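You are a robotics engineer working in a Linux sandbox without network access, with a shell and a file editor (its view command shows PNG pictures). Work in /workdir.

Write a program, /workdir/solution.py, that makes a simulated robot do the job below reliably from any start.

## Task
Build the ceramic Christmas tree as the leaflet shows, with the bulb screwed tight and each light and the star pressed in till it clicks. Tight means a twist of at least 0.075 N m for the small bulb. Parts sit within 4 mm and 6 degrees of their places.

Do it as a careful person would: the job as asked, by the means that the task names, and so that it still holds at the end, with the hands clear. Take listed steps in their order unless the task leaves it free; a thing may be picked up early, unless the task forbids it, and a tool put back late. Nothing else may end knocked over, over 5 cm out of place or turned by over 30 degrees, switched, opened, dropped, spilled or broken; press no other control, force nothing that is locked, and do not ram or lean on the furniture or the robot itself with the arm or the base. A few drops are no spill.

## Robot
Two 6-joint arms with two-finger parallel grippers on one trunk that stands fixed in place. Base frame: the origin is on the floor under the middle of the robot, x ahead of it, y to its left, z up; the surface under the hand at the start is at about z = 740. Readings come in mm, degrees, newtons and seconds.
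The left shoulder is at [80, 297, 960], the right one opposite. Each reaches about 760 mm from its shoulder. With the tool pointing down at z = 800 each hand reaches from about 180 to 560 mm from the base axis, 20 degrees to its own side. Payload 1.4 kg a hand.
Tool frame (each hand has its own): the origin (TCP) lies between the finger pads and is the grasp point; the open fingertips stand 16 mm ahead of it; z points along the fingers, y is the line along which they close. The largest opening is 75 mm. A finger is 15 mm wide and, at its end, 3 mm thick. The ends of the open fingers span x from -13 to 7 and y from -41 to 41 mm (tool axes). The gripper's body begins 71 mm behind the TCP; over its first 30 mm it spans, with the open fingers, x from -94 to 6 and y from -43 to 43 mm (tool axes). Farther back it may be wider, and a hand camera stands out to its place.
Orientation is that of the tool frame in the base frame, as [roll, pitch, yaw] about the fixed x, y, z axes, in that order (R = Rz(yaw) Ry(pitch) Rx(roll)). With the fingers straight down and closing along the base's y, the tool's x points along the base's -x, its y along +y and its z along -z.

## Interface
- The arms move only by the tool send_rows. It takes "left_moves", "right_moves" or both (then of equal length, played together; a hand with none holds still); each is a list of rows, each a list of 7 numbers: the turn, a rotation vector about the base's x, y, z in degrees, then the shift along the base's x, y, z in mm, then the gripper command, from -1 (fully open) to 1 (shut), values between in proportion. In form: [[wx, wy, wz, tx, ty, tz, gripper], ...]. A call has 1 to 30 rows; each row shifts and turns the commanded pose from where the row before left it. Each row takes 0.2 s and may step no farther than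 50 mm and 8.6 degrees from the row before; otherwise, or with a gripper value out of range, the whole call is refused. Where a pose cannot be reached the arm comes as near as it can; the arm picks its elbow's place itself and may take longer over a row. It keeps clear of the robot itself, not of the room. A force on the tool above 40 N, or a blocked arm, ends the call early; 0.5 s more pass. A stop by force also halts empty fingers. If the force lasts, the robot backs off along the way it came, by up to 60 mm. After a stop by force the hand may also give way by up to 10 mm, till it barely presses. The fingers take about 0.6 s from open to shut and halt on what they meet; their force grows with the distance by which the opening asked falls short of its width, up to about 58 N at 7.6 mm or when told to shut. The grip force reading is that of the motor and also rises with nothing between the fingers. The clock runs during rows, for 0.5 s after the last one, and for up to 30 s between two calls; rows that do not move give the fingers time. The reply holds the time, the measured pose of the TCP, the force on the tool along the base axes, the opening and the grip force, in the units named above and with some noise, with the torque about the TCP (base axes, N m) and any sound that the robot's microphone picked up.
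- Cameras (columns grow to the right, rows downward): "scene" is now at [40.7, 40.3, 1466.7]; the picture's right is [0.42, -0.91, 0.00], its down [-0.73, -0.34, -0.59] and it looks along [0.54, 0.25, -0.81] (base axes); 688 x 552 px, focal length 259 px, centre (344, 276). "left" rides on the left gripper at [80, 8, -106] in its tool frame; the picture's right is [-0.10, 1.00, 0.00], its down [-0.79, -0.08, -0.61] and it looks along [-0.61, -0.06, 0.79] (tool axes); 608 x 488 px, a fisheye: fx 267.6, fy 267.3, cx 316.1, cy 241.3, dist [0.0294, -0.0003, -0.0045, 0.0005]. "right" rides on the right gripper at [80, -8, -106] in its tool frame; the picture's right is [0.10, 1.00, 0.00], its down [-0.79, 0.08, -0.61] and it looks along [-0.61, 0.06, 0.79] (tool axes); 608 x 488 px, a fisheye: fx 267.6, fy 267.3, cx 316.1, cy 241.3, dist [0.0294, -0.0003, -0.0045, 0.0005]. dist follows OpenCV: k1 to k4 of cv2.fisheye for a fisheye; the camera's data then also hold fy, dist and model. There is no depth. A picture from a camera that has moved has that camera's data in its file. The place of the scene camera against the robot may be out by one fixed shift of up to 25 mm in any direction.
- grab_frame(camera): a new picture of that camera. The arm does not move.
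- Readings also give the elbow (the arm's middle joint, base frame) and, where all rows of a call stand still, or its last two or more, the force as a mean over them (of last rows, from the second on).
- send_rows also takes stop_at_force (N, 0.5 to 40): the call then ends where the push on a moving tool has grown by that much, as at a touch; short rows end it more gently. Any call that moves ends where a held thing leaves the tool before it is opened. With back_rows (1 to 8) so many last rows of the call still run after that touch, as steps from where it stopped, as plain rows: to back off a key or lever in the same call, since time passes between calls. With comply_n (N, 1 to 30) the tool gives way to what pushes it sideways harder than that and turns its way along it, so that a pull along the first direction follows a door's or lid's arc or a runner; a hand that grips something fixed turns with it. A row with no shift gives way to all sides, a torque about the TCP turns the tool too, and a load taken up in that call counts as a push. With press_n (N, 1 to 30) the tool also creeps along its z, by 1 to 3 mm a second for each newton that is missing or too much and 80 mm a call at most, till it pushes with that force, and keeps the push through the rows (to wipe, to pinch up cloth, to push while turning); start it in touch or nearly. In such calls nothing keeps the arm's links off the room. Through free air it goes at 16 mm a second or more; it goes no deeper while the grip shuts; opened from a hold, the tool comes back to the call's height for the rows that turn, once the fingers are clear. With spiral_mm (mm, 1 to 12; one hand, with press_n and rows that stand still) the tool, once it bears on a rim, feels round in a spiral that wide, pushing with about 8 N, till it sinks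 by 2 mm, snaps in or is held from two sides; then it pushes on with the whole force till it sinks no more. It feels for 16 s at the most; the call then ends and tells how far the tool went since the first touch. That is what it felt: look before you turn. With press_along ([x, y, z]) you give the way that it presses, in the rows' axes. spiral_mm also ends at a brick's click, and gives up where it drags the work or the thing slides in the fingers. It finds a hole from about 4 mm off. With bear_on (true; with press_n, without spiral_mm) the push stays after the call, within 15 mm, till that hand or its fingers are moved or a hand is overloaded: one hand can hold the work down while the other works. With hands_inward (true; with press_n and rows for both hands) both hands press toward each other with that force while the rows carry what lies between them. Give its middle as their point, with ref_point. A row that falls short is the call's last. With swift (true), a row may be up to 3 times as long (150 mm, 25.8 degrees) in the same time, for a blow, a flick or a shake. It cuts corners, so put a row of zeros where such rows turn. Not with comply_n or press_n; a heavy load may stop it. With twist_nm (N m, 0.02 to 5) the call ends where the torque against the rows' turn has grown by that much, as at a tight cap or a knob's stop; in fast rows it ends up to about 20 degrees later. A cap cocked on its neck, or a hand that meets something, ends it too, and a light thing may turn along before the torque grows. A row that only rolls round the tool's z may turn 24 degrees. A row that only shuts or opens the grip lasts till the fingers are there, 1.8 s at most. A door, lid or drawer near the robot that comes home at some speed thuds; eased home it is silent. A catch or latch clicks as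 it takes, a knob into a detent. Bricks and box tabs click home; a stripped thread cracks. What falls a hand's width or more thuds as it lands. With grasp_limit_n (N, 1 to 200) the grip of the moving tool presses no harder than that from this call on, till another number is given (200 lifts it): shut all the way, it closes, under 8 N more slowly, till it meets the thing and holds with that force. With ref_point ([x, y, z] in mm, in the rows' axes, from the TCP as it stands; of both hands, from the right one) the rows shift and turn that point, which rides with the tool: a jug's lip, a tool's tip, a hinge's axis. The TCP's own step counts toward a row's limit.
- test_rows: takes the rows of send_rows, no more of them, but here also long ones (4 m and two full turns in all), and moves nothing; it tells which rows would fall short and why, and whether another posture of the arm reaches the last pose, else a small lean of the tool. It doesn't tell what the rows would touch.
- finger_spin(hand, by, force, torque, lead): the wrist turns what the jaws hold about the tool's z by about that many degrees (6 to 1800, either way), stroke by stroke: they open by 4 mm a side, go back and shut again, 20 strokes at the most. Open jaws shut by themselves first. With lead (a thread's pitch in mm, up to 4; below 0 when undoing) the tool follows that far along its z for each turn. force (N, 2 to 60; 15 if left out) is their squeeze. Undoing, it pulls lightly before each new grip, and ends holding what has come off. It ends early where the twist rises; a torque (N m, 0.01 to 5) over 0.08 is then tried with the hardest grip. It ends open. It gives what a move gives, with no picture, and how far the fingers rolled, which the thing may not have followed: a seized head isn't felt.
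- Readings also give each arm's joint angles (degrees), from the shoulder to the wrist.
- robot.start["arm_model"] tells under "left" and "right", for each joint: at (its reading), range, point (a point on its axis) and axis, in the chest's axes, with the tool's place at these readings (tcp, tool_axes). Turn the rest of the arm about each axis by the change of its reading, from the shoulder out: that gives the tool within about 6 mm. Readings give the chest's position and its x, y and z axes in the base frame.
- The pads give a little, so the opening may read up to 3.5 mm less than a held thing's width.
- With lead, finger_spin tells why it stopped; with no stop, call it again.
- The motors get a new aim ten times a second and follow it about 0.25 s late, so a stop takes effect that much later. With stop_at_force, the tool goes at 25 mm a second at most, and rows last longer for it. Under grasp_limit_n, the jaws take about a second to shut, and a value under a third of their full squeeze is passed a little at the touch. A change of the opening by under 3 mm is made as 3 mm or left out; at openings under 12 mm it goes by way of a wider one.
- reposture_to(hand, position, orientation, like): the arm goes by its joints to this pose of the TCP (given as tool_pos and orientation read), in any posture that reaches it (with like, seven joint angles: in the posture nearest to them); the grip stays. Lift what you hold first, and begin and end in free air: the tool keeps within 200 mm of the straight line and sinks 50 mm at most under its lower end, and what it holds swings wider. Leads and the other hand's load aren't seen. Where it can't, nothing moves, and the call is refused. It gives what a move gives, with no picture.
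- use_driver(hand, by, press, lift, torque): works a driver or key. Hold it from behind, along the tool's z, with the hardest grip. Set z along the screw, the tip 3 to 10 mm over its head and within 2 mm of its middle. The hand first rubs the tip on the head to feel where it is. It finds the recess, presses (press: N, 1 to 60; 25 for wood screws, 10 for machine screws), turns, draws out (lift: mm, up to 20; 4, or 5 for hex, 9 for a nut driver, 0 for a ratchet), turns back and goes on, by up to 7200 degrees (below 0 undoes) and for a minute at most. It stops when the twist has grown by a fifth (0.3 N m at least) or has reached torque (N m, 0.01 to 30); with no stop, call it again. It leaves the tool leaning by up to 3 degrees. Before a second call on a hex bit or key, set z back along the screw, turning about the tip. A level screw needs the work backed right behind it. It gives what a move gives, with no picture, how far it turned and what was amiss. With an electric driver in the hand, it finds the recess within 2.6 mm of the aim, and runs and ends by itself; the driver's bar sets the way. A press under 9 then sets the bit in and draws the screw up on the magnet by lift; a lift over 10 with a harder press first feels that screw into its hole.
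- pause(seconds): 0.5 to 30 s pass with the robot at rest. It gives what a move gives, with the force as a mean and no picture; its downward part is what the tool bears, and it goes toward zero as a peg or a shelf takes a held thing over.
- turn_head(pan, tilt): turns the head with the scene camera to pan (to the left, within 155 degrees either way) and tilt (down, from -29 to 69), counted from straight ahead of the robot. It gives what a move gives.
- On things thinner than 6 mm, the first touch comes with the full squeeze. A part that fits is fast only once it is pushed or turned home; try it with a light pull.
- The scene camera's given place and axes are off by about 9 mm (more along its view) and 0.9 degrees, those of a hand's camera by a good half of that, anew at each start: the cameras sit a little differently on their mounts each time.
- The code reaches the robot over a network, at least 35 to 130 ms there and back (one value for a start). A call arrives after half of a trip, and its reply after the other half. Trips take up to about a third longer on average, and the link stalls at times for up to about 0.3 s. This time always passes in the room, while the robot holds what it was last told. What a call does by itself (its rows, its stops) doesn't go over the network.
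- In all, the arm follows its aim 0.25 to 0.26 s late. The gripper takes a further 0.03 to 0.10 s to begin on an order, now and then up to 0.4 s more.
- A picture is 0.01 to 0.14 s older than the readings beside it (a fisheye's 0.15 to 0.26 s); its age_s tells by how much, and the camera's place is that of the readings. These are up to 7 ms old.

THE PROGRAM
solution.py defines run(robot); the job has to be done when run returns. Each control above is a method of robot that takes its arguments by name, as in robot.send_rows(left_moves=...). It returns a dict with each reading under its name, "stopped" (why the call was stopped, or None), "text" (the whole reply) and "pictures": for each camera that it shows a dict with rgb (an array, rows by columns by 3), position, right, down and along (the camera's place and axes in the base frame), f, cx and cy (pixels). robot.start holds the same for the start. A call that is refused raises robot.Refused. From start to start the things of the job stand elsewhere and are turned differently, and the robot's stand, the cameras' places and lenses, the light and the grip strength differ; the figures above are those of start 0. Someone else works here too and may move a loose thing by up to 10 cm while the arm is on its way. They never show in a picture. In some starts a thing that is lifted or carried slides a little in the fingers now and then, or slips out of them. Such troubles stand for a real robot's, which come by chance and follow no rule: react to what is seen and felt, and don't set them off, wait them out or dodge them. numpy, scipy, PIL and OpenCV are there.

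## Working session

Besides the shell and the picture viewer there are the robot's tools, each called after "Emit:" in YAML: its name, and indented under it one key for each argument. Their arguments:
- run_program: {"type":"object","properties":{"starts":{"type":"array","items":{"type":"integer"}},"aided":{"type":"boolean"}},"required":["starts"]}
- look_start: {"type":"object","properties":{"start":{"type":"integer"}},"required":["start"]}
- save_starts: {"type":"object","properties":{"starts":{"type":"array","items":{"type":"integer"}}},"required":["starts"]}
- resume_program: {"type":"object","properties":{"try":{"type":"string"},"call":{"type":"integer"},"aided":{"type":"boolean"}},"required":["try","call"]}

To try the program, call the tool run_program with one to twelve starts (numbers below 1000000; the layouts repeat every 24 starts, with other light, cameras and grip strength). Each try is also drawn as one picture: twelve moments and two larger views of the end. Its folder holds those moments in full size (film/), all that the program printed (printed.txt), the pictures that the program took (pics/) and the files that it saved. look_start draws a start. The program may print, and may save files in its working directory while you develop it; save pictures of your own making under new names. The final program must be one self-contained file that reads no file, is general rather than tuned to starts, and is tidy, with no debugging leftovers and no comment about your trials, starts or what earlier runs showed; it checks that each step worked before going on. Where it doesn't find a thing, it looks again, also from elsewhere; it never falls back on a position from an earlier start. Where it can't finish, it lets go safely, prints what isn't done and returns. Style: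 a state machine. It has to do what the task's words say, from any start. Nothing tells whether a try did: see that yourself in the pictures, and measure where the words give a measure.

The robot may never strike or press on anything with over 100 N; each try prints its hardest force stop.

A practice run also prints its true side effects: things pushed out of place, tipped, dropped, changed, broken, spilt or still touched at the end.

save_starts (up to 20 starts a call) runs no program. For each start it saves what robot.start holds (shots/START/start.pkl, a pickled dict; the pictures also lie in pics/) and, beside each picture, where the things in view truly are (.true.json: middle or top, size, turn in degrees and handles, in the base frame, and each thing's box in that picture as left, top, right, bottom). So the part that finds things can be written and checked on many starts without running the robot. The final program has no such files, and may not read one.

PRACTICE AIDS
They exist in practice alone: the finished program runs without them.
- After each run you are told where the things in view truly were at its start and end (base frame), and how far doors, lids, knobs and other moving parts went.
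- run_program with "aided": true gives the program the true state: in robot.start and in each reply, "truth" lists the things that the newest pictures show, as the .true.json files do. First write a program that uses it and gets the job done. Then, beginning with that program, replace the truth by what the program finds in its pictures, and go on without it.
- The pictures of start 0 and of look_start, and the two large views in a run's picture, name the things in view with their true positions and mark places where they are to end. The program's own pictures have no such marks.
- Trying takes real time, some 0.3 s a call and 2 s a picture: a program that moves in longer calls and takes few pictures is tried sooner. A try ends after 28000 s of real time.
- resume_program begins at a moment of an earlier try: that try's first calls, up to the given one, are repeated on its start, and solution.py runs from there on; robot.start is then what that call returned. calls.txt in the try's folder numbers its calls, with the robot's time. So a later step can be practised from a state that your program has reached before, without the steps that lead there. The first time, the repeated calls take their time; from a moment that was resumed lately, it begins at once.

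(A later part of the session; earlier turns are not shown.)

```bash
cd /workdir/dev; cat src/30_rig.py src/40_calibrate.py
```

```text
# ---------------------------------------------------------------- motion

class Trouble(Exception):
    """A step went wrong in a way that a new attempt may mend."""


class Moved(Trouble):
    """A thing was seen to lie otherwise than was planned for."""


Push = collections.namedtuple("Push", "start lag point by")


class Rig:
    """Both arms and their cameras, driven in true coordinates and clear of what the scene holds."""

    def __init__(self, robot, scene):
        self.robot, self.scene, self.clicked = robot, scene, False
        self.left, self.right = Arm("left", robot.start), Arm("right", robot.start)
        self.arms = (self.left, self.right)

    def other(self, arm):
        return self.right if arm is self.left else self.left

    def call(self, control, **arguments):
        """Use one of the robot's controls and take in the reply."""
        try:
            reply = getattr(self.robot, control)(**arguments)
        except self.robot.Refused as refusal:
            raise Trouble(f"{control} was refused: {refusal}")
        if "left_tool_pos" in reply:
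            for arm in self.arms:
                arm.read(reply)
        self.clicked |= any("heard" in line and ("snap" in line or "click" in line)
                            for line in reply["text"].splitlines())
        return reply

    def look(self, arm):
        return View(self.call("grab_frame", camera=arm.name)["pictures"][arm.name], arm)

    def play(self, arm, aims, still=2, **options):
        """Lead the arm's aim through joint angles, one row each."""
        poses = [arm.forward(q) for q in [arm.aim, *aims]]
        rows = [[*map(float, turn_of(b[1] @ a[1].T)), *map(float, b[0] - a[0]), arm.grip]
                for a, b in zip(poses, poses[1:] + poses[-1:] * still)]
        for first in range(0, len(rows), 30):
            reply = self.call("send_rows", **{arm.name + "_moves": rows[first:first + 30]}, **options)
            if reply["stopped"] or "out of reach" in reply["text"]:
                arm.aim, arm.push = arm.q.copy(), None
                raise Trouble(f"the {arm.name} arm was stopped: {reply['stopped'] or 'out of reach'}")
        arm.aim = np.array([arm.aim, *aims][-1])

    @staticmethod
    def steps(arm, a, b, speed, ease=1.0):
        """Joint angles from a to b, in steps of at most speed mm that shrink toward the end with an ease over 1."""
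        count = 1
        while True:
            path = [b + (a - b) * (1 - k / count) ** ease for k in range(count + 1)]
            poses = [arm.forward(q) for q in path]
            worst = max(max(np.linalg.norm(u[0] - v[0]) / speed,
                            np.linalg.norm(turn_of(u[1] @ v[1].T)) / min(8.0, speed / 3))
                        for u, v in zip(poses, poses[1:]))
            if worst <= 1:
                return path[1:]
            count = max(count + 1, int(count * worst))

    def lead(self, arm, angles, sides, speed, still=2, ease=1.0):
        """Bring the motors through the given angles, aiming past each by its lag to that side and for the load."""
        aims = [arm.aim]
        for k, (q, side) in enumerate(zip(angles, sides)):
            goal = q + np.where(side > 0, arm.lag[1], arm.lag[-1]) * np.abs(side)
            goal += arm.torques(q, arm.weight * UP) / STIFFNESS
            aims += self.steps(arm, aims[-1], goal, speed, ease if k == len(angles) - 1 else 1.0)
        self.play(arm, aims[1:], still)

    def follow(self, arm, angles, speed, still=2, ease=1.0):
        sides = [np.clip((b - a) / DEAD_BAND, -1, 1) for a, b in zip([arm.q, *angles], angles)]
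        self.lead(arm, angles, sides, speed, still, ease)

    @staticmethod
    def track(arm, poses, q):
        """Motor angles along true poses that follow each other closely."""
        angles = []
        for position, rotation in poses:
            q = arm.solve(position, rotation, q)
            if q is None:
                raise Trouble(f"a pose lies out of the {arm.name} arm's reach")
            angles.append(q)
        return angles

    def shift(self, arm, by, speed=12.0):
        """Move the tool along a straight line, which at the end of its reach bends toward the arm's foot."""
        position, rotation = arm.pose()
        ways = [by + back * unit(np.r_[(arm.foot - position)[:2], 0]) for back in (0, 8, 20, 40)]
        by = next((way for way in ways if arm.solve(position + way, rotation, arm.q) is not None), by)
        shares = np.linspace(0, 1, 2 + int(np.linalg.norm(by) / 15))[1:]
        self.follow(arm, self.track(arm, [(position + k * by, rotation) for k in shares], arm.q), speed, 1)

    def descend(self, arm, position, rotation, drop, speed=8.0, free=True):
        """Come straight down on a pose. Each joint arrives from the same side every time, which makes it exact.

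        Where the tool ends in free air, what it falls short by is learnt as the joints' lag.
        """
        heights = np.linspace(drop, 0, 2 + int(drop / 15))
        angles = self.track(arm, [(position + h * UP, rotation) for h in heights], arm.q)
        side = np.where(angles[-1] - angles[-2] < -0.5 * DEAD_BAND, -1, 1)
        angles = [q - 1.5 * side * DEAD_BAND * h / drop for q, h in zip(angles, heights)]
        self.lead(arm, angles[:1] + angles, [-side] + [side] * len(heights), speed)
        if free:
            for way, lag in arm.lag.items():
                lag += np.where(side == way, 0.4 * np.clip(angles[-1] - arm.q, -1, 1), 0)

    def drive(self, arm, point, stages, speed=10.0):
        """Go through stages of a shift from where the push began and a downward force on a point of the tool.

        The aim runs ahead by what motors and links give under that force, so the tool keeps its line and its lean.
        """
        if arm.push is None:
            arm.push = Push(arm.q.copy(), arm.aim - arm.q, point, np.zeros(3))
        position, rotation = arm.pose(arm.push.start)
        aims = [arm.aim]
        for by, force in stages:
            begin, q = self.track(arm, [(position, rotation), (position + by, rotation)], arm.push.start)
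            goal = arm.push.start + arm.push.lag + q - begin
            goal += arm.torques(q, -force * UP, point) * (1 / STIFFNESS + YIELD)
            aims += self.steps(arm, aims[-1], goal, speed if force > 5 or not force else 4.0)
        arm.push = arm.push._replace(by=np.array(by))
        self.play(arm, aims[1:], 1)

    def press(self, arm, force, point=PAD):
        """Bear down on a point of the tool just where it has come to stand."""
        arm.push = Push(arm.q - YIELD * (arm.aim - arm.q) * STIFFNESS, 0.0, point, np.zeros(3))
        self.drive(arm, point, [(np.zeros(3), force)])

    def ease(self, arm):
        """Take a push off."""
        if arm.push:
            self.drive(arm, arm.push.point, [(arm.push.by, 0)], 15.0)
        arm.push = None

    def jaws(self, arm, gap, force=200.0):
        """Open or shut the fingers to a gap, pressing no harder than force. Returns the gap reached."""
        arm.grip = float(np.clip(1 - gap / 37.5, -1, 1))
        self.play(arm, [], 4, grasp_limit_n=force)
        return arm.gap

    def route(self, arm, goal, obstacles):
        """Joint angles by way of which the arm comes clear to a goal, or None."""
        nodes = [arm.q, goal]
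        for q in nodes[:2]:
            position, rotation = arm.pose(q)
            inward = unit(np.r_[(arm.foot - position)[:2], 0])
            nodes += [arm.solve(position + up * UP + back * inward, rotation, q)
                      for up, back in ((50, 0), (40, 60), (130, 20), (110, 130), (230, 90))]
            nodes.append(np.r_[q[0], self.rest(arm)[1:]])
        nodes = [q for q in nodes if q is not None]
        bodies = [arm.body(q) for q in nodes]
        rooms = [obstacles.room(body) for body in bodies[:2]]

        def length(a, b):
            return np.linalg.norm((a - b)[:, :3], axis=1).max()

        def clear(i, j):
            for share in np.linspace(1, 0, 2 + int(length(bodies[i], bodies[j]) / 15), endpoint=False):
                body = arm.body(nodes[i] + share * (nodes[j] - nodes[i]))
                needed = min(25, *[room - 3 + 0.1 * length(body, end) for room, end in zip(rooms, bodies)])
                if obstacles.room(body) < needed:
                    return False
            return True

        queue, reached = [(0.0, 0.0, [0])], set()
        while queue:
            _, cost, path = heapq.heappop(queue)
            if path[-1] in reached or (len(path) > 1 and not clear(*path[-2:])):
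                continue
            if path[-1] == 1:
                return [nodes[k] for k in path[1:]]
            reached.add(path[-1])
            for k in set(range(len(nodes))) - reached:
                further = cost + 20 + length(bodies[path[-1]], bodies[k])
                heapq.heappush(queue, (further + length(bodies[k], bodies[1]), further, path + [k]))
        return None

    @staticmethod
    def rest(arm):
        """Motor angles at which the arm is out of the other's way."""
        yaw = 35 * arm.side
        return arm.solve(np.r_[arm.foot[:2], 1010] + 250 * heading(yaw), attitude(yaw, 15))

    def park(self, arm):
        self.go(arm, self.rest(arm), insist=False)

    def reset(self, arm):
        self.park(arm)
        self.pin(arm)

    def pin(self, arm):
        """Give the arm its aim outright: a stop or a spin leaves it unknown where exactly the aim lies."""
        position, rotation = arm.forward(arm.aim)
        self.call("reposture_to", hand=arm.name, position=position.tolist(),
                  orientation=Rotation.from_matrix(rotation).as_euler("xyz", degrees=True).tolist(),
                  like=np.insert(arm.aim, 2, 0).tolist())

    def make_way(self, arm, angles):
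        """Park the other arm if it stands where this one is to be."""
        other = self.other(arm)
        if min(between(arm.body(q), other.berth()) for q in angles) < 30:
            self.park(other)

    def go(self, arm, goal, insist=True):
        """Travel to the given motor angles. To insist is to park the other arm where that is needed."""
        other = self.other(arm)
        obstacles = self.scene.obstacles(arm.held, other.held if insist else None)
        if insist:
            self.make_way(arm, [goal])
        path = self.route(arm, goal, obstacles.plus(other.berth()))
        if path is None and insist:
            self.park(other)
            path = self.route(arm, goal, obstacles.plus(other.berth()))
        if path is None:
            raise Trouble(f"the {arm.name} arm finds no clear way")
        self.follow(arm, path, 30.0 if arm.weight else 45.0, 5, ease=1.8)

    def hover(self, arm, pose, rise, insist=True):
        """Travel to a place straight above a pose."""
        self.go(arm, self.track(arm, [(pose[0] + rise * UP, pose[1])], arm.home)[0], insist)

    def vantages(self, arm, target, distances, yaws=either_way(25, 50, 80), pitches=(15, 30, 0, 45)):
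        """Motor angles at which the camera has a free view of a target below the fingers."""
        obstacles = self.scene.obstacles(arm.held)
        screens = Obstacles(obstacles.things, [])
        for distance, yaw, pitch in itertools.product(distances, yaws, pitches):
            rotation = attitude(bearing(target - arm.foot) + yaw, pitch)
            camera = target - distance * unit(rotation @ [-0.22, 0, 1])
            q = arm.solve(camera - rotation @ arm.mount()[0], rotation, spare=7)
            if q is not None and obstacles.room(arm.body(q)) > 25:
                if screens.room(balls(((*camera, 0), (*(target + 70 * unit(camera - target)), 0), 15))) > 0:
                    yield q

    def view(self, arm, target, distances, **choice):
        """A picture of a target, or None where no vantage is free."""
        for q in self.vantages(arm, np.asarray(target, float), distances, **choice):
            self.go(arm, q)
            return self.look(arm)
        return None


# ---------------------------------------------------------------- calibration

FINGERTIPS = np.array([[5.5, -39.0, 16.0], [5.5, 39.0, 16.0]])


def wooden(rgb):
    red, green, blue = np.moveaxis(rgb, -1, 0)
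    return (red > 1.4 * blue) & (red < 3.6 * blue) & (red > 1.08 * green) & (red < 1.7 * green)


def rough_board(view):
    """Middle of the largest stretch of wood on the table, or None."""
    rgb, points = view.plan(np.array([500.0, -20.0, BOARD_TOP]), 340, 4)
    _, labels, stats, _ = cv2.connectedComponentsWithStats(wooden(rgb).astype(np.uint8))
    areas = stats[1:, cv2.CC_STAT_AREA] * 16
    return points[labels == 1 + areas.argmax()].mean(0) if areas.max(initial=0) > 12000 else None


def dark_holes(view, middle, reach):
    """Middles of the small dark holes in wood, level with the board's top."""
    rgb, points = view.plan(np.r_[middle[:2], BOARD_TOP], reach, 1.0)
    ring = np.array([cv2.filter2D(rgb, -1, disc(8.0, 1.0, 5.0, k)) for k in range(6)]) + 1
    red = ring[..., 0]
    wood = wooden(ring).all(0) & (red.min(0) > 0.72 * red.max(0))
    score = 1 - cv2.filter2D(rgb[..., 0], -1, disc(2.8, 1.0)) / red.mean(0)
    return peaks(np.where(cv2.dilate(wood.astype(np.uint8), np.ones((3, 3))) > 0, score, 0), points, 0.22, 11)


def match_board(holes):
    """Which of the board's holes these are: their places, their numbers and the board. Or None."""
    best, flat = None, holes[:, :2] @ [1, 1j]
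    grid = BOARD_HOLES[:, :2] @ [1, 1j]
    for a in flat:
        for b in flat:
            scale = (b - a) / (grid[2] - grid[0])
            if not 0.82 < abs(scale) < 1.2 or abs(np.angle(scale, deg=True)) > 60:
                continue
            for origin in grid[[0, 1, 6, 7, 11]]:
                local = (flat - a) / scale + origin
                for limit in (11, 7, 3):
                    distance = np.abs(local[:, None] - grid)
                    number, near = distance.argmin(1), distance.min(1) < limit
                    if near.sum() < 10:
                        break
                    terms = np.c_[flat.real, flat.imag, np.ones(len(flat))]
                    local = terms @ np.linalg.lstsq(terms[near], grid[number[near]], rcond=None)[0]
                else:
                    if best is None or near.sum() > best[0].sum():
                        best = near, number
    if best is None:
        return None
    near, number = best
    seen, known = flat[near], grid[number[near]]
    angle = np.angle(np.sum((seen - seen.mean()) * np.conj(known - known.mean())))
    origin = seen.mean() - known.mean() * np.exp(1j * angle)
    return holes[near], number[near], np.array([origin.real, origin.imag, np.degrees(angle)])


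def fingertips(views):
    """Pixels of the two open fingers' ends: what stays dark in all the views. Or None."""
    top, left = 160, 200
    bright = np.sort([view.rgb.max(2)[top:300, left:440] for view in views], 0)[-2]
    bright = cv2.resize(bright, None, fx=4, fy=4, interpolation=cv2.INTER_CUBIC)
    dark = bright < (np.percentile(bright, 5) + np.median(bright)) / 2
    _, labels, stats, _ = cv2.connectedComponentsWithStats(dark.astype(np.uint8))
    tips = []
    for label in 1 + np.argsort(-stats[1:, cv2.CC_STAT_AREA])[:2]:
        rows, columns = np.nonzero(labels[:stats[label, cv2.CC_STAT_TOP] + 8] == label)
        tips.append([(columns.mean() - 1.5) / 4 + left, (rows.mean() - 1.5) / 4 + top])
    tips = np.array(sorted(tips))
    return tips if len(tips) == 2 and 115 < tips[1, 0] - tips[0, 0] < 175 else None


def viewpoints(arm, target, count):
    """Motor angles, as unlike each other as may be, from which the camera sees the target."""
    random, found = np.random.default_rng(0), []
    for _ in range(250):
        yaw = bearing(target - arm.foot) + random.uniform(-85, 85)
        rotation = attitude(yaw, random.uniform(-15, 50), random.uniform(-25, 25))
        camera = target - unit(rotation @ [-0.22, 0, 1]) * random.uniform(200, 300)
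        position = camera - rotation @ arm.mount()[0]
        if min(position[2], camera[2]) > 885 and position[0] < 540:
            q = arm.solve(position, rotation, spare=3)
            if q is not None and q[3] > -50:
                found.append(q)
    chosen = found[:1]
    while len(chosen) < min(count, len(found)):
        chosen.append(max(found, key=lambda q: min(np.linalg.norm((q - c) * [2, 1, 1, 1, 1, 0.5]) for c in chosen)))
    return sorted(chosen, key=lambda q: q[0])


class Calibration:
    """Fits the arms, their cameras and the board to all the holes, lights and fingertips that pictures show."""

    def __init__(self, arms, views, middle):
        self.arms, self.board, self.marks, self.sightings, self.tips = arms, None, np.zeros((0, 3)), [], []
        for view in views:
            match = match_board(dark_holes(view, middle[view.arm], 190))
            if match is not None:
                self.sightings.append((view, view.project(match[0]), match[1]))
                self.board = match[2]
        if any(sum(view.arm is arm for view, _, _ in self.sightings) < 3 for arm in arms):
            raise Trouble("the board's holes are not seen well enough")
        self.adjust(views)
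        self.use_holes(views, 4)
        for arm in arms:
            own = [view for view in views if view.arm is arm]
            self.tips += [(own[0], pixels) for pixels in [fingertips(own)] if pixels is not None]
        if self.use_holes(views, 4) > 1.5 or len(self.sightings) < 0.6 * len(views):
            raise Trouble("the pictures of the board disagree")

    def use_holes(self, views, within, more=()):
        """Fit anew to the holes that lie near their expected places. Returns the mean error in pixels."""
        self.sightings = list(more)
        for view in views:
            holes = dark_holes(view, on_board(self.board, BOARD_MIDDLE), 135)
            distance = cdist(holes, on_board(self.board, BOARD_HOLES))
            near = distance.min(1) < within
            if near.sum() > 4:
                self.sightings.append((view, view.project(holes[near]), distance.argmin(1)[near]))
        return self.adjust(views)

    def use_lights(self, views, groups):
        """Fit anew with the lights that several pictures show, which carries the fit over the whole table."""
        groups = [[light for light in group if light.part > 0.9 and abs(wrap(light.yaw - group[0].yaw)) < 30]
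                  for group in groups if group[0].lying]
        groups = [group for group in groups if len(group) > 2]
        self.marks = np.array([group[0].middle for group in groups]).reshape(-1, 3)
        more = []
        for view in views:
            seen = {len(BOARD_HOLES) + k: light.middle
                    for k, group in enumerate(groups) for light in group if light.view is view}
            more += [(view, view.project(list(seen.values())), list(seen))] if seen else []
        self.use_holes(views, 13, more)

    def adjust(self, views):
        def residual(x):
            calibrations = dict(zip(self.arms, x[:34].reshape(2, 17)))
            points = np.vstack([on_board(x[34:37], BOARD_HOLES), np.c_[x[37:].reshape(-1, 2), self.marks[:, 2]]])
            parts = [c / SPREAD for c in calibrations.values()]
            for view, pixels, numbers in self.sightings:
                view.place(calibrations[view.arm])
                parts.append((view.project(points[numbers]) - pixels).ravel())
            for view, pixels in self.tips:
                view.place(calibrations[view.arm])
                parts.append(2 * (view.project(view.tool_at + FINGERTIPS @ view.tool_axes.T) - pixels).ravel())
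            return np.concatenate(parts)

        x = np.concatenate([*[arm.calibration for arm in self.arms], self.board, self.marks[:, :2].ravel()])
        step = np.r_[SPREAD / 100, SPREAD / 100, np.full(len(x) - 34, 0.05)]
        for tolerance in (100, 20, 5, 2, 1.5, 1.5):
            r = residual(x)
            jac = np.array([residual(x + e) - r for e in np.diag(step)]).T
            weight = np.r_[np.ones(34), 1 / (1 + (r[34:] / tolerance) ** 2)]
            x = x - step * np.linalg.solve((jac.T * weight) @ jac, (jac.T * weight) @ r)
        self.board = x[34:37]
        for arm, calibration in zip(self.arms, x[:34].reshape(2, 17)):
            arm.calibration = calibration
        errors = residual(x)[34:]
        for view in views:
            view.place()
        return np.abs(errors).mean()
```

```bash
cd /workdir/dev; cat src/50_find.py
```

```text
# ---------------------------------------------------------------- finding things

LEAST_TINT = {"red": 0.19, "yellow": 0.2, "blue": 0.24, "gold": 0.25, "green": 0.1}


def coloured(rgb, colour):
    """Which pixels are of a colour."""
    red, green, blue = np.moveaxis(rgb, -1, 0)
    top = rgb.max(-1) + 15
    if colour == "cream":
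        return (top > 110) & (red - blue < 0.2 * top) & ((red - blue > 0.045 * top) | (top > 255))
    if colour == "gold":
        return (tint(rgb, "gold") > 0.15 * top) & (tint(rgb, "yellow") > 0.07 * top) & (red > green)
    return (tint(rgb, colour) > LEAST_TINT[colour] * top) & ((red > green) | (colour != "yellow"))


def patches(view, colour):
    """The pixels of each patch of a colour."""
    mask = coloured(cv2.GaussianBlur(view.rgb, (0, 0), 0.8), colour).astype(np.uint8)
    mask = cv2.morphologyEx(mask, cv2.MORPH_CLOSE, np.ones((3, 3), np.uint8))
    count, labels, stats, _ = cv2.connectedComponentsWithStats(mask)
    return [np.argwhere(labels == k)[:, ::-1].astype(float) for k in range(1, count)
            if 12 < stats[k, cv2.CC_STAT_AREA] < 6000]


def on_table(place):
    return 170 < place[0] < 830 and -440 < place[1] < 950


def refine(view, piece, reach, swing):
    """The piece moved along what it rests on, by up to reach, and turned by up to swing, onto its edges."""
    points, normals = outline(view, piece.shape, piece.foot, piece.axes)
    moves = [[reach, 0, 0], [0, reach, 0]] + [np.cross(np.radians(swing) * UP, points - piece.middle)] * (swing > 0)
    shares, score, part = fit_edges(view, piece.colour, points, normals, np.broadcast_arrays(points, *moves)[1:])
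    spin = turn(UP * swing * shares[-1])
    middle = piece.middle + np.r_[reach * shares[:2], 0]
    fitted = copy.copy(piece)
    fitted.foot, fitted.axes = middle + spin @ (piece.foot - piece.middle), spin @ piece.axes
    fitted.view, fitted.score, fitted.part = view, score, part
    fitted.quality = part ** 4 / np.linalg.norm(middle - view.at)
    return fitted


def best_fit(view, guesses, reach, swing):
    """The best of the guesses, each laid onto the edges, or None if none has edges nearly all round."""
    fits = [refine(view, guess, reach, swing * (guess.lying or guess.kind == "star")) for guess in guesses]
    best = max(fits, key=lambda fit: fit.score)
    return refine(view, best, 1.5, 5 * (best.lying or best.kind == "star")) if best.part > 0.6 else None


def covered(view, piece):
    """How many pixels the piece would cover."""
    return cv2.contourArea(cv2.convexHull(view.project(piece.foot + piece.shape[-1] @ piece.axes.T).astype(np.float32)))


def lights_in(view, scene, colours=COLOURS):
    """The loose lights in a picture: lying on the table or the board, or standing in the board."""
    others = [tier.foot + tier.axes @ tier.mouths()[k] + 10 * UP for tier in scene.tiers for k in tier.filled]
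    others += [piece.middle for piece in scene.loose("star") + scene.fitted]
    others = view.project(np.array(others).reshape(-1, 3))
    holes, found = on_board(scene.board, BOARD_HOLES), []
    for colour in colours:
        for pixels in patches(view, colour):
            level = level_at(scene.board, view.on_level(pixels.mean(0), BOARD_TOP + 6))
            points = view.on_level(pixels, level + 6)
            middle = points.mean(0)
            if not on_table(middle) or np.linalg.norm(middle - view.at) > 520 or np.any(cdist(others, pixels) < 1.5):
                continue
            yaw = bearing(np.linalg.eigh(np.cov(points[:, :2].T))[1][:, 1])
            guesses = [Piece.laid(colour, middle - 2 * heading(way), way, level) for way in (yaw, yaw + 180)]
            waist = view.on_level(pixels.mean(0), BOARD_TOP + 11)
            guesses += [Piece.stood(colour, hole) for hole in holes if apart(hole, waist) < 9]
            if 0.45 < len(pixels) / covered(view, guesses[0]) < 2.4:
                found.append(best_fit(view, guesses, 4, 20))
    return [light for light in found if light is not None and light.part > 0.7]


def bulbs_in(view, scene):
    """What may be the bulb in a picture: a brass cap with cream glass beside it."""
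    found = []
    for pixels in patches(view, "gold"):
        level = level_at(scene.board, view.on_level(pixels.mean(0), BOARD_TOP + 12))
        points = view.on_level(pixels, level + 12)
        cap = points.mean(0)
        if not on_table(cap) or np.linalg.norm(cap - view.at) > 520 or not 3 < np.ptp(points, axis=0).max() < 24:
            continue
        yaws = np.arange(0, 360, 10)
        lanes = [[cap + s * heading(yaw) + side * heading(yaw + 90) for s in range(14, 38, 4)
                  for side in (-19, -4, 0, 4, 19)] for yaw in yaws]
        cream = coloured(view.sample(np.array(lanes)).reshape(len(yaws), -1, 5, 3).mean(1), "cream")
        score = cream[:, 1:4].sum(1) - cream[:, [0, 4]].sum(1)
        if score.max() >= 2:
            yaw = bearing(sum(heading(yaw) for yaw in yaws[score == score.max()]))
            found.append(best_fit(view, [Piece.laid("bulb", cap + 20 * heading(yaw), yaw, level)], 6, 20))
    return [bulb for bulb in found if bulb is not None and bulb.part > 0.75]


def stars_in(view, scene):
    """The star in a picture, where it stands in the board."""
    hole = on_board(scene.board, STAR_HOLE)
    if np.linalg.norm(hole - view.at) > 450:
        return []
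    star = best_fit(view, [Piece.stood("star", hole, yaw) for yaw in range(0, 180, 30)], 4, 20)
    return [star] if star else []


def gather(sightings):
    """Sightings of the same piece as one group, the best of each first."""
    groups = []
    for piece in sorted(sightings, key=lambda piece: -piece.quality):
        for group in groups:
            if apart(piece.middle, group[0].middle) < (24 if piece.kind == group[0].kind else 10):
                group += [piece] * (piece.kind == group[0].kind)
                break
        else:
            groups.append([piece])
    return groups


def solid(views, colour, level):
    """Map of how deep each place on a level lies inside things of a colour, by all pictures, and those places."""
    votes, step = 0, 4
    for view in views:
        rgb, points = view.plan(np.array([500.0, 300.0, level]), 660, step)
        mask = cv2.morphologyEx(coloured(cv2.blur(rgb, (2, 2)), colour).astype(np.uint8), cv2.MORPH_CLOSE,
                                cv2.getStructuringElement(cv2.MORPH_ELLIPSE, (7, 7))) > 0
        near = np.linalg.norm(points - view.at, axis=2) < 650
        votes = votes + near * np.where(mask, 1.0, -1.5 * (rgb.min(2) > 95))
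    x, y = points[..., 0], points[..., 1]
    inside = (votes > 0) & (x > 230) & (x < 900) & (y > -350) & (y < 900)
    return step * cv2.distanceTransform(inside.astype(np.uint8), cv2.DIST_L2, 5), points


def discs(views, colour, level, leaflet=None):
    """Middles and radii of the round things of a colour that cross a level, largest first."""
    depth, points = solid(views, colour, level)
    if leaflet is not None:
        local = (points - leaflet[0]) @ turn([0, 0, leaflet[1]])
        depth[(local[..., 0] > -leaflet[2][0] - 10) & (np.abs(local[..., 1]) < leaflet[2][1] + 100)] = 0
    found = []
    while depth.max() > 20:
        radius = depth.max()
        peak = points[np.unravel_index(depth.argmax(), depth.shape)]
        distance = np.linalg.norm(points - peak, axis=2)
        found.append((points[(distance < 15) & (depth > radius - 4)].mean(0), radius))
        depth[distance < 1.3 * radius + 25] = 0
    return found


def find_leaflet(views):
    """The box that the leaflet stands in, from the straight front edge of the largest stretch of paper. Or None."""
    depth, points = solid(views, "cream", TABLE)
    _, labels, stats, _ = cv2.connectedComponentsWithStats((depth > 12).astype(np.uint8))
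    for label in 1 + np.argsort(-stats[1:, cv2.CC_STAT_AREA]):
        columns = np.nonzero((labels == label).any(0))[0]
        front = points[(labels == label).argmax(0)[columns], columns]
        lines = [(yaw, np.abs((front - point) @ heading(yaw)) < 5) for yaw in range(-24, 25) for point in front[::8]]
        yaw, near = max(lines, key=lambda line: line[1].sum())
        along = front[near] @ heading(yaw + 90)
        if near.sum() > 45 and front[near, 0].mean() > 480:
            middle = (front[near] @ heading(yaw)).mean() + 134, (along.min() + along.max()) / 2, 1030
            return turn([0, 0, yaw]) @ middle, yaw, np.array([150, np.ptp(along) / 2 + 20])
    return None


def open_sockets(view, middle, reach):
    """Middles of the empty white sockets whose mouths lie about level with middle."""
    step = 0.6
    rgb, points = view.plan(middle, reach, step)
    white = rgb.min(2)
    ring = np.array([cv2.filter2D(white, -1, disc(6.2, step, 4.2, k)) for k in range(6)])
    hole = cv2.filter2D(white, -1, disc(2.6, step))
    rough = (ring.min(0) - hole) / (ring.max(0) + 20)
    fine = (cv2.filter2D(white, -1, disc(6.0, step, 3.4)) - hole) / (ring.max(0) + 20)
    likely = (rough > 0.1) & (ring.min(0) > 90) & (ring.min(0) > 0.7 * ring.max(0))
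    likely = cv2.dilate(likely.astype(np.uint8), np.ones((3, 3), np.uint8))
    return peaks(np.where(likely > 0, fine, 0).astype(np.float32), points, 0.12, 9)


def fit_tier(view, tier, reach):
    """Place a tier by its sockets and the lights in them, within reach of where it was. Returns how many were seen."""
    level = tier.foot[2] + tier.mouth
    marks = list(open_sockets(view, tier.foot + tier.mouth * UP, tier.ring + reach + 10))
    if tier.filled:
        for pixels in patches(view, tier.colour):
            guess = Piece.stood(tier.colour, view.on_level(pixels.mean(0), level + 12) - 11 * UP)
            if abs(apart(guess.foot, tier.foot) - tier.ring) < reach + 5 and len(pixels) > 0.6 * covered(view, guess):
                light = refine(view, guess, 4, 0)
                marks += [np.r_[light.foot[:2], level]] * int(light.part > 0.7)
    marks, period, best = np.array(marks).reshape(-1, 3), 360 / tier.count, None
    for a, b in itertools.permutations(marks, 2):
        if 0.9 * tier.ring < apart(a, b) < 1.6 * tier.ring:
            middle = (a + b) / 2 + cross(UP, b - a) / 2 / np.tan(np.radians(period / 2))
            yaw = tier.yaw + wrap(bearing(a - middle) - tier.yaw, period)
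            radius = apart(a, middle)
            distance = cdist(marks, [middle + radius * heading(yaw + period * k) for k in range(tier.count)])
            near = distance.min(1) < 5
            merit = near.sum() - apart(middle, tier.foot) / 100 - abs(radius - tier.ring) / 10
            if abs(radius / tier.ring - 1) < 0.1 and apart(middle, tier.foot) < reach and (not best or merit > best[0]):
                best = merit, middle, yaw, view.project(marks[near]), distance.argmin(1)[near]
    if best is None:
        return 0
    _, middle, yaw, pixels, numbers = best

    def residual(x):
        mouths = tier.mouths()[numbers] @ turn([0, 0, x[3]]).T + x[:3]
        return np.r_[(view.project(mouths) - pixels).ravel() / 0.5, (x[2] - tier.level) / 2.5]

    x, _ = least_squares(residual, [*middle[:2], tier.foot[2], yaw], np.full(4, 0.05))
    tier.foot, tier.axes = x[:3], turn([0, 0, x[3]])
    return len(numbers)


def fit_base(view, base, reach):
    """Place the base by the inner rim of its collar. Returns whether that was seen."""
    top = base.foot + base.height * UP
    points, normals = outline(view, WELL, top)
    shares, _, part = fit_edges(view, "dark", points, normals, [[reach, 0, 0], [0, reach, 0]])
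    if part > 0.6:
        base.foot = base.foot + np.r_[reach * shares, 0]
    return part > 0.6


def pieces_in(view, scene, kind):
    if kind in COLOURS:
        return lights_in(view, scene, [kind])
    return bulbs_in(view, scene) if kind == "bulb" else stars_in(view, scene)


def find_again(view, scene, thing):
    """Place a thing anew by a close picture, also where it has been moved meanwhile. Returns whether it was seen."""
    if thing is scene.base:
        return fit_base(view, thing, 10) and fit_base(view, thing, 2)
    if isinstance(thing, Tier):
        return (fit_tier(view, thing, 20) or fit_tier(view, thing, 115)) and fit_tier(view, thing, 6) > 0
    others = [piece for piece in scene.loose(thing.kind) if piece is not thing]
    seen = [piece for piece in pieces_in(view, scene, thing.kind) if apart(piece.middle, thing.middle) < 130
            and all(apart(piece.middle, other.middle) > 20 for other in others)]
    if all(apart(piece.middle, thing.middle) > 12 for piece in seen):
        seen += [piece for piece in [best_fit(view, [thing], 8, 15)] if piece and piece.part > 0.8]
    if seen:
        nearest = min(seen, key=lambda piece: apart(piece.middle, thing.middle))
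        thing.foot, thing.axes, thing.shape = nearest.foot, nearest.axes, nearest.shape
    return bool(seen)


def find_board(views, board):
    """The board as the picture with most of its holes shows it, near where it was."""
    middle = on_board(board, BOARD_MIDDLE)
    near = sorted(views, key=lambda view: np.linalg.norm(view.at - middle))[:4]
    matches = [match for match in [match_board(dark_holes(view, middle, 240)) for view in near] if match]
    return max(matches, key=lambda match: len(match[0]))[2] if matches else board


def take_stock(scene, views):
    """Fill the scene with what a set of pictures shows."""
    def nearest_views(thing):
        return sorted(views, key=lambda view: np.linalg.norm(view.at - thing.foot))[:4]

    scene.board, scene.leaflet, base = find_board(views, scene.board), scene.leaflet or find_leaflet(views), scene.base
    stacked = [tier for tier in scene.tiers if tier.stacked]
    if stacked:
        if any(find_again(view, scene, stacked[-1]) for view in nearest_views(stacked[-1])):
            scene.carry_along(stacked[-1])
    else:
        for middle, radius in sorted(discs(views, "cream", 758, scene.leaflet), key=lambda disc: abs(disc[1] - 68)):
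            base.foot = np.r_[middle[:2], TABLE]
            if 45 < radius < 85 and middle[1] < 650 and any(fit_base(view, base, 16) for view in nearest_views(base)):
                break
        else:
            base.foot = None
    green = discs(views, "green", 762, scene.leaflet)
    for tier in scene.tiers[len(stacked):]:
        for middle, radius in sorted(green, key=lambda disc: abs(disc[1] - 0.78 * tier.ring)):
            tier.foot = np.r_[middle[:2], TABLE]
            if (not stacked or apart(middle, base.foot) > 110) and abs(radius - 0.78 * tier.ring) < 14:
                if any(fit_tier(view, tier, 30) > 1 for view in nearest_views(tier)):
                    break
        else:
            tier.foot = None
    scene.pieces = []
    for kind in {"star", "bulb"} - {piece.kind for piece in scene.fitted}:
        groups = gather([piece for view in views for piece in pieces_in(view, scene, kind)])
        scene.pieces += [max(groups, key=len)[0]] if groups else []
    rounds = [thing for thing in [base, *scene.tiers] if thing.foot is not None]
    for group in gather([light for view in views for light in lights_in(view, scene)]):
        light = next((light for light in group if not light.lying and light.part > 0.9), group[0])
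        free = all(apart(light.middle, tier.foot) > 0.8 * tier.ring for tier in rounds) and all(
            min(apart(light.foot, star.foot), apart(light.middle, star.foot)) > 20 for star in scene.loose("star"))
        if free and (len(group) > 1 or light.part > 0.85):
            scene.pieces.append(light)
    if scene.extent is None:
        corners = on_board(scene.board, BOARD_MIDDLE + [(*(BOARD_HALF * [i, j]), 0) for i in (-1, 1) for j in (-1, 1)])
        seen = np.vstack([corners, *[thing.foot for thing in rounds + scene.pieces]])
        scene.extent = cv2.convexHull(seen[:, :2].astype(np.float32))
```

```bash
cd /workdir/dev; cat src/55_plan.py
```

```text
# ---------------------------------------------------------------- planning

Grasp = collections.namedtuple("Grasp", "arm yaw pitch gap slide", defaults=[0.0])
Stroke = collections.namedtuple("Stroke", "arm pose pull")
# Pitches of the right hand as it sets a piece in upright. The higher tiers leave less room beside the left hand.
SETTING_PITCHES = {"bulb": (55,), "red": (55, 65, 50), "yellow": (55, 65, 50), "blue": (65,), "star": (55,)}
HOLDING_PITCH = 25
RISE = 45.0


def fits(arm, pose, gap, obstacles, rise=RISE, spare=3.0):
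    """Whether an arm can come straight down on a pose, with room to spare. With under none, a finger may brush."""
    position, rotation = pose
    if np.linalg.norm(position - rotation @ [44, 0, 240] - arm.foot) > 600:
        return False
    hand = arm.hand(position + 4 * UP, rotation, gap)
    hand[2 * len(FINGER):, 3] += max(2 * spare, 4 - spare)
    if obstacles.room(hand) < spare:
        return False
    low = arm.solve(position, rotation, spare=max(spare + 1, 1.5))
    high = None if low is None else arm.solve(position + rise * UP, rotation, low, spare=max(spare + 1, 1.5))
    return high is not None and min(obstacles.room(arm.body(high, gap)), obstacles.room(arm.body(low)[-6:])) > 8


def holding(thing, grasp):
    """A grasp with its heading counted from that of the piece as it would lie: the fingers pull it square."""
    if isinstance(thing, Tier):
        return grasp
    if not thing.lying:
        return grasp._replace(yaw=0, pitch=grasp.pitch - 90)
    return grasp._replace(yaw=90 * round((grasp.yaw - thing.yaw) / 90))


def laying(laid, hold):
    """Pose of the tool that lays a piece down."""
    position, rotation = laid.grasp(laid.yaw + hold.yaw, max(hold.pitch, -35), hold.slide)
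    return position + (1.0 + 0.3 * max(-35 - hold.pitch, 0)) * UP, rotation


class Planner:
    """Chooses grasps and places."""

    def __init__(self, scene, left, right):
        self.scene, self.left, self.right = scene, left, right

    def workable(self, thing, grasps, obstacles, spare=3.0):
        """Those grasps that have room and have not failed on a thing that lay just so."""
        failed = [grasp for place, grasp in self.scene.failures if apart(place, thing.middle) < 10]
        for grasp in grasps:
            if not any(grasp.arm is old.arm and grasp.pitch == old.pitch and abs(wrap(grasp.yaw - old.yaw)) < 10
                       for old in failed):
                if fits(grasp.arm, thing.grasp(grasp.yaw, grasp.pitch, grasp.slide), grasp.gap, obstacles, spare=spare):
                    yield grasp

    def for_setting(self, piece, obstacles):
        """A grasp with which the right hand can set the piece in, or None."""
        pitches, gap = SETTING_PITCHES[piece.kind], 2 * piece.radius + 17
        if piece.lying:
            ways = [(piece.yaw, pitch - 90) for pitch in pitches if pitch >= 55]
        elif piece.kind == "star":
            ways = [(piece.yaw + way + skew, pitches[0]) for skew in either_way(15, 30) for way in (0, 180)]
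            gap = 40
        else:
            ways = [(bearing(piece.foot - self.right.foot) + side, pitch)
                    for pitch in pitches for side in either_way(25, 50, 75)]
        return next(self.workable(piece, [Grasp(self.right, *way, gap) for way in ways], obstacles), None)

    def for_moving(self, piece, obstacles, easy=False):
        """Grasps with which the piece can be lifted and laid down, the better first."""
        arms = sorted((self.left, self.right), key=lambda arm: apart(arm.foot, piece.foot))
        width, pitches = 2 * piece.radius, (10, 25, -10, 35, 45, -25, -35)

        def lengthwise(gap, skews=(0,), slides=(0,), pitches=pitches):
            return [Grasp(arm, piece.yaw + way + skew, pitch, gap + 0.2 * abs(skew), slide) for skew in skews
                    for slide in slides for pitch in pitches for arm in arms for way in (0, 180)]

        if not piece.lying:
            sideways = [Grasp(arm, bearing(piece.foot - arm.foot) + side, pitch, 28)
                        for arm in arms for pitch in (50, 45) for side in either_way(25, 50, 75)]
            yield from self.workable(piece, sideways, obstacles)
            return
        yield from self.workable(piece, lengthwise(width + 17) + lengthwise(width + 10, either_way(15)), obstacles)
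        if not easy:
            endwise = lengthwise(piece.length - 2, (90,), pitches=(*pitches, 50))
            askew = lengthwise(width + 10, either_way(15, 30), either_way(7), (*pitches, 50))
            by_peg = lengthwise(13, either_way(15), (-14,)) * (piece.kind in COLOURS)
            for spare in (3.0, 1.0, -1.5):
                yield from self.workable(piece, endwise + askew + by_peg, obstacles, spare)

    def resting_places(self, piece, obstacles, ready=True):
        """The piece laid in free places: ready for the right hand to set it in, or else just easy to take again."""
        for place in self.scene.places():
            if obstacles.room(np.array([[*place[:2], place[2] + 48, 0]])) > 44:
                yaws = bearing(place - self.right.foot) + np.array([-90, 90, -70, 70, -105, 105])
                for yaw in yaws if ready else range(0, 360, 90):
                    laid = Piece.laid(piece.kind, place, yaw, place[2])
                    if between(placed(laid.bulk(), laid.foot, laid.axes), obstacles.balls) > 24:
                        if self.for_setting(laid, obstacles) if ready else any(self.for_moving(laid, obstacles, True)):
                            yield laid

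    def place_for(self, piece, grasps, later=()):
        """One of the grasps, and a place to lay the piece that stays handy once the later things stand. Or None.

        The last few places that are ready for setting are kept for pieces that are due at once.
        """
        now = self.scene.obstacles(piece)
        then = now.plus(things=later)
        ready = list(self.resting_places(piece, then))
        aside = (laid for laid in self.resting_places(piece, then, False)
                 if all(apart(laid.middle, other.middle) > 60 for other in [piece, *ready]))
        scarce = later and len({tuple(laid.middle.round()) for laid in ready}) < 4
        for places in (aside, ready) if scarce else (ready, aside):
            for grasp in grasps:
                places, fresh = itertools.tee(places)
                for laid in fresh:
                    if fits(grasp.arm, laying(laid, grasp), grasp.gap, now):
                        return grasp, laid
        return None

    def detour(self, piece, later=()):
        """A grasp on a piece and a better place for it, or None."""
        grasps = itertools.islice(self.for_moving(piece, self.scene.obstacles(piece)), 8)
        holds = {holding(piece, grasp): grasp for grasp in list(grasps)[::-1]}
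        choice = holds and self.place_for(piece, list(holds)[::-1], later)
        return (holds[choice[0]], choice[1]) if choice else None

    def stroke(self, piece):
        """How shut fingers, laid flat on a piece that lies too far off to be taken, can roll it nearer. Or None."""
        obstacles = self.scene.obstacles(piece)
        arm = min((self.left, self.right), key=lambda arm: apart(arm.foot, piece.middle))
        out = heading(bearing(piece.middle - arm.foot))
        for beyond, pitch, spin in itertools.product((24, 19, 14, 9), (55, 60), (90, -90)):
            rotation = attitude(bearing(out), pitch) @ turn([0, 0, spin])
            position, pull = piece.middle + beyond * out - rotation @ [3, 0, 16], -1.4 * beyond * out
            if apart(arm.foot, piece.middle) > 650 and all(
                    fits(arm, (at, rotation), 0, obstacles, spare=0.5) for at in (position, position + pull)):
                return Stroke(arm, (position, rotation), pull)
        return None

    def hindered(self, piece, later):
        """Whether a piece had better be moved before the later things stand."""
        now = self.scene.obstacles(piece)
        then = now.plus(things=later)
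        best = list(itertools.islice(self.for_moving(piece, now), 1))
        return not (self.for_setting(piece, then) or any(self.for_moving(piece, then, easy=True))
                    or any(self.workable(piece, best, then)))

    def for_carrying(self, tier, foot, yaw, pitches=(20, 30, 10, 40, 50), slide=0.0, spare=3.0):
        """A grasp on a tier or the base, and a heading near yaw at which it can be set on a place. Or None."""
        arm, goal = self.left, copy.copy(tier)
        goal.foot, obstacles = foot, self.scene.obstacles(tier)
        grasps = [Grasp(arm, bearing(tier.foot - arm.foot) + side, pitch, 75, slide)
                  for pitch in pitches for side in either_way(20, 45)]
        for grasp in self.workable(tier, grasps, obstacles, spare):
            for side in either_way(20, 40, 60):
                if fits(arm, goal.grasp(yaw + side, grasp.pitch, slide), 60, obstacles, 75, spare):
                    return grasp, yaw + side
        return None

    def for_drawing(self, tier):
        """A grasp on a far tier, a heading, and a free place nearer to the arm on which to set it. Or None."""
        obstacles, out = self.scene.obstacles(tier), bearing(tier.foot - self.left.foot)
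        rim = np.array([[*((tier.ring + 7) * heading(a) + 25 * UP), 0] for a in range(0, 360, 20)])
        for spare, back, side in itertools.product((3.0, 0.5), (130, 100, 70, 40), either_way(30)):
            place = np.r_[(tier.foot - back * heading(out + side))[:2], TABLE]
            if obstacles.room(rim + [*place, 0]) > 15:
                carry = self.for_carrying(tier, place, out, (55, 60, 65, 70, 74, 78), 2.0, spare)
                if carry:
                    return *carry, place
        return None

    def station(self, place, obstacles):
        """Bearing from a tree at this place on which the right hand can set in all lights and the star, or None."""
        for station in bearing(self.right.foot - place) + np.array(either_way(10, 20, 30)):
            poses = [(self.left, np.r_[place[:2], 820], attitude(bearing(place - self.left.foot)))]
            for tier in self.scene.tiers:
                ghost = tier.at(place)
                mouth = ghost.foot + tier.mouth * UP + tier.ring * heading(station)
                poses += [(self.left, *ghost.grasp(station + 90 + turn_by, HOLDING_PITCH))
                          for turn_by in (0, 360 / tier.count)]
                poses += [(self.right, *Piece.stood(tier.colour, mouth).grasp(station + 180, pitch))
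                          for pitch in SETTING_PITCHES[tier.colour][:2]]
            star = Piece.stood("star", ghost.foot + ghost.height * UP)
            poses.append((self.right, *star.grasp(station + 180, SETTING_PITCHES["star"][0])))
            if all(fits(arm, pose, 60, obstacles, 32) for arm, *pose in poses):
                return station
        return None

    def site(self):
        """The nearest place for the base at which both arms can do all their work, and its station. Or None."""
        scene, base = self.scene, self.scene.base
        fixed = scene.obstacles(base, *[piece for piece in scene.pieces if piece.kind != "star"], *scene.fitted)

        def cost(place):
            return apart(place, base.foot) + 40 * len(self.in_the_way(place))

        grid = [base.foot + [x, y, 0] for x in range(-192, 100, 12) for y in range(-192, 157, 12)]
        for place in sorted(grid, key=cost):
            moved = apart(place, base.foot) > 1
            rim = np.array([[*place[:2], 790, 0]]) + [[*(85 * heading(a)), 0] for a in range(0, 360, 15)]
            near, far = apart(place, self.left.foot), apart(place, self.right.foot)
            if 320 + 10 * moved < near < 470 - 15 * moved and far < 660 - 15 * moved:
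                if not moved or (fixed.room(rim - [0, 0, 28, 0]) > 15 and fixed.room(rim) > 25):
                    station = self.station(place, fixed)
                    if station is not None:
                        return place, station
        return None

    def in_the_way(self, place):
        """The pieces that the base would come near on its way to a place."""
        start = self.scene.base.foot
        way = np.linspace(start, place, 8)[:, :2]
        return [piece for piece in self.scene.pieces if apart(place, start) > 1
                and cdist(way, placed(piece.bulk(), piece.foot, piece.axes)[:, :2]).min() < 90]
```

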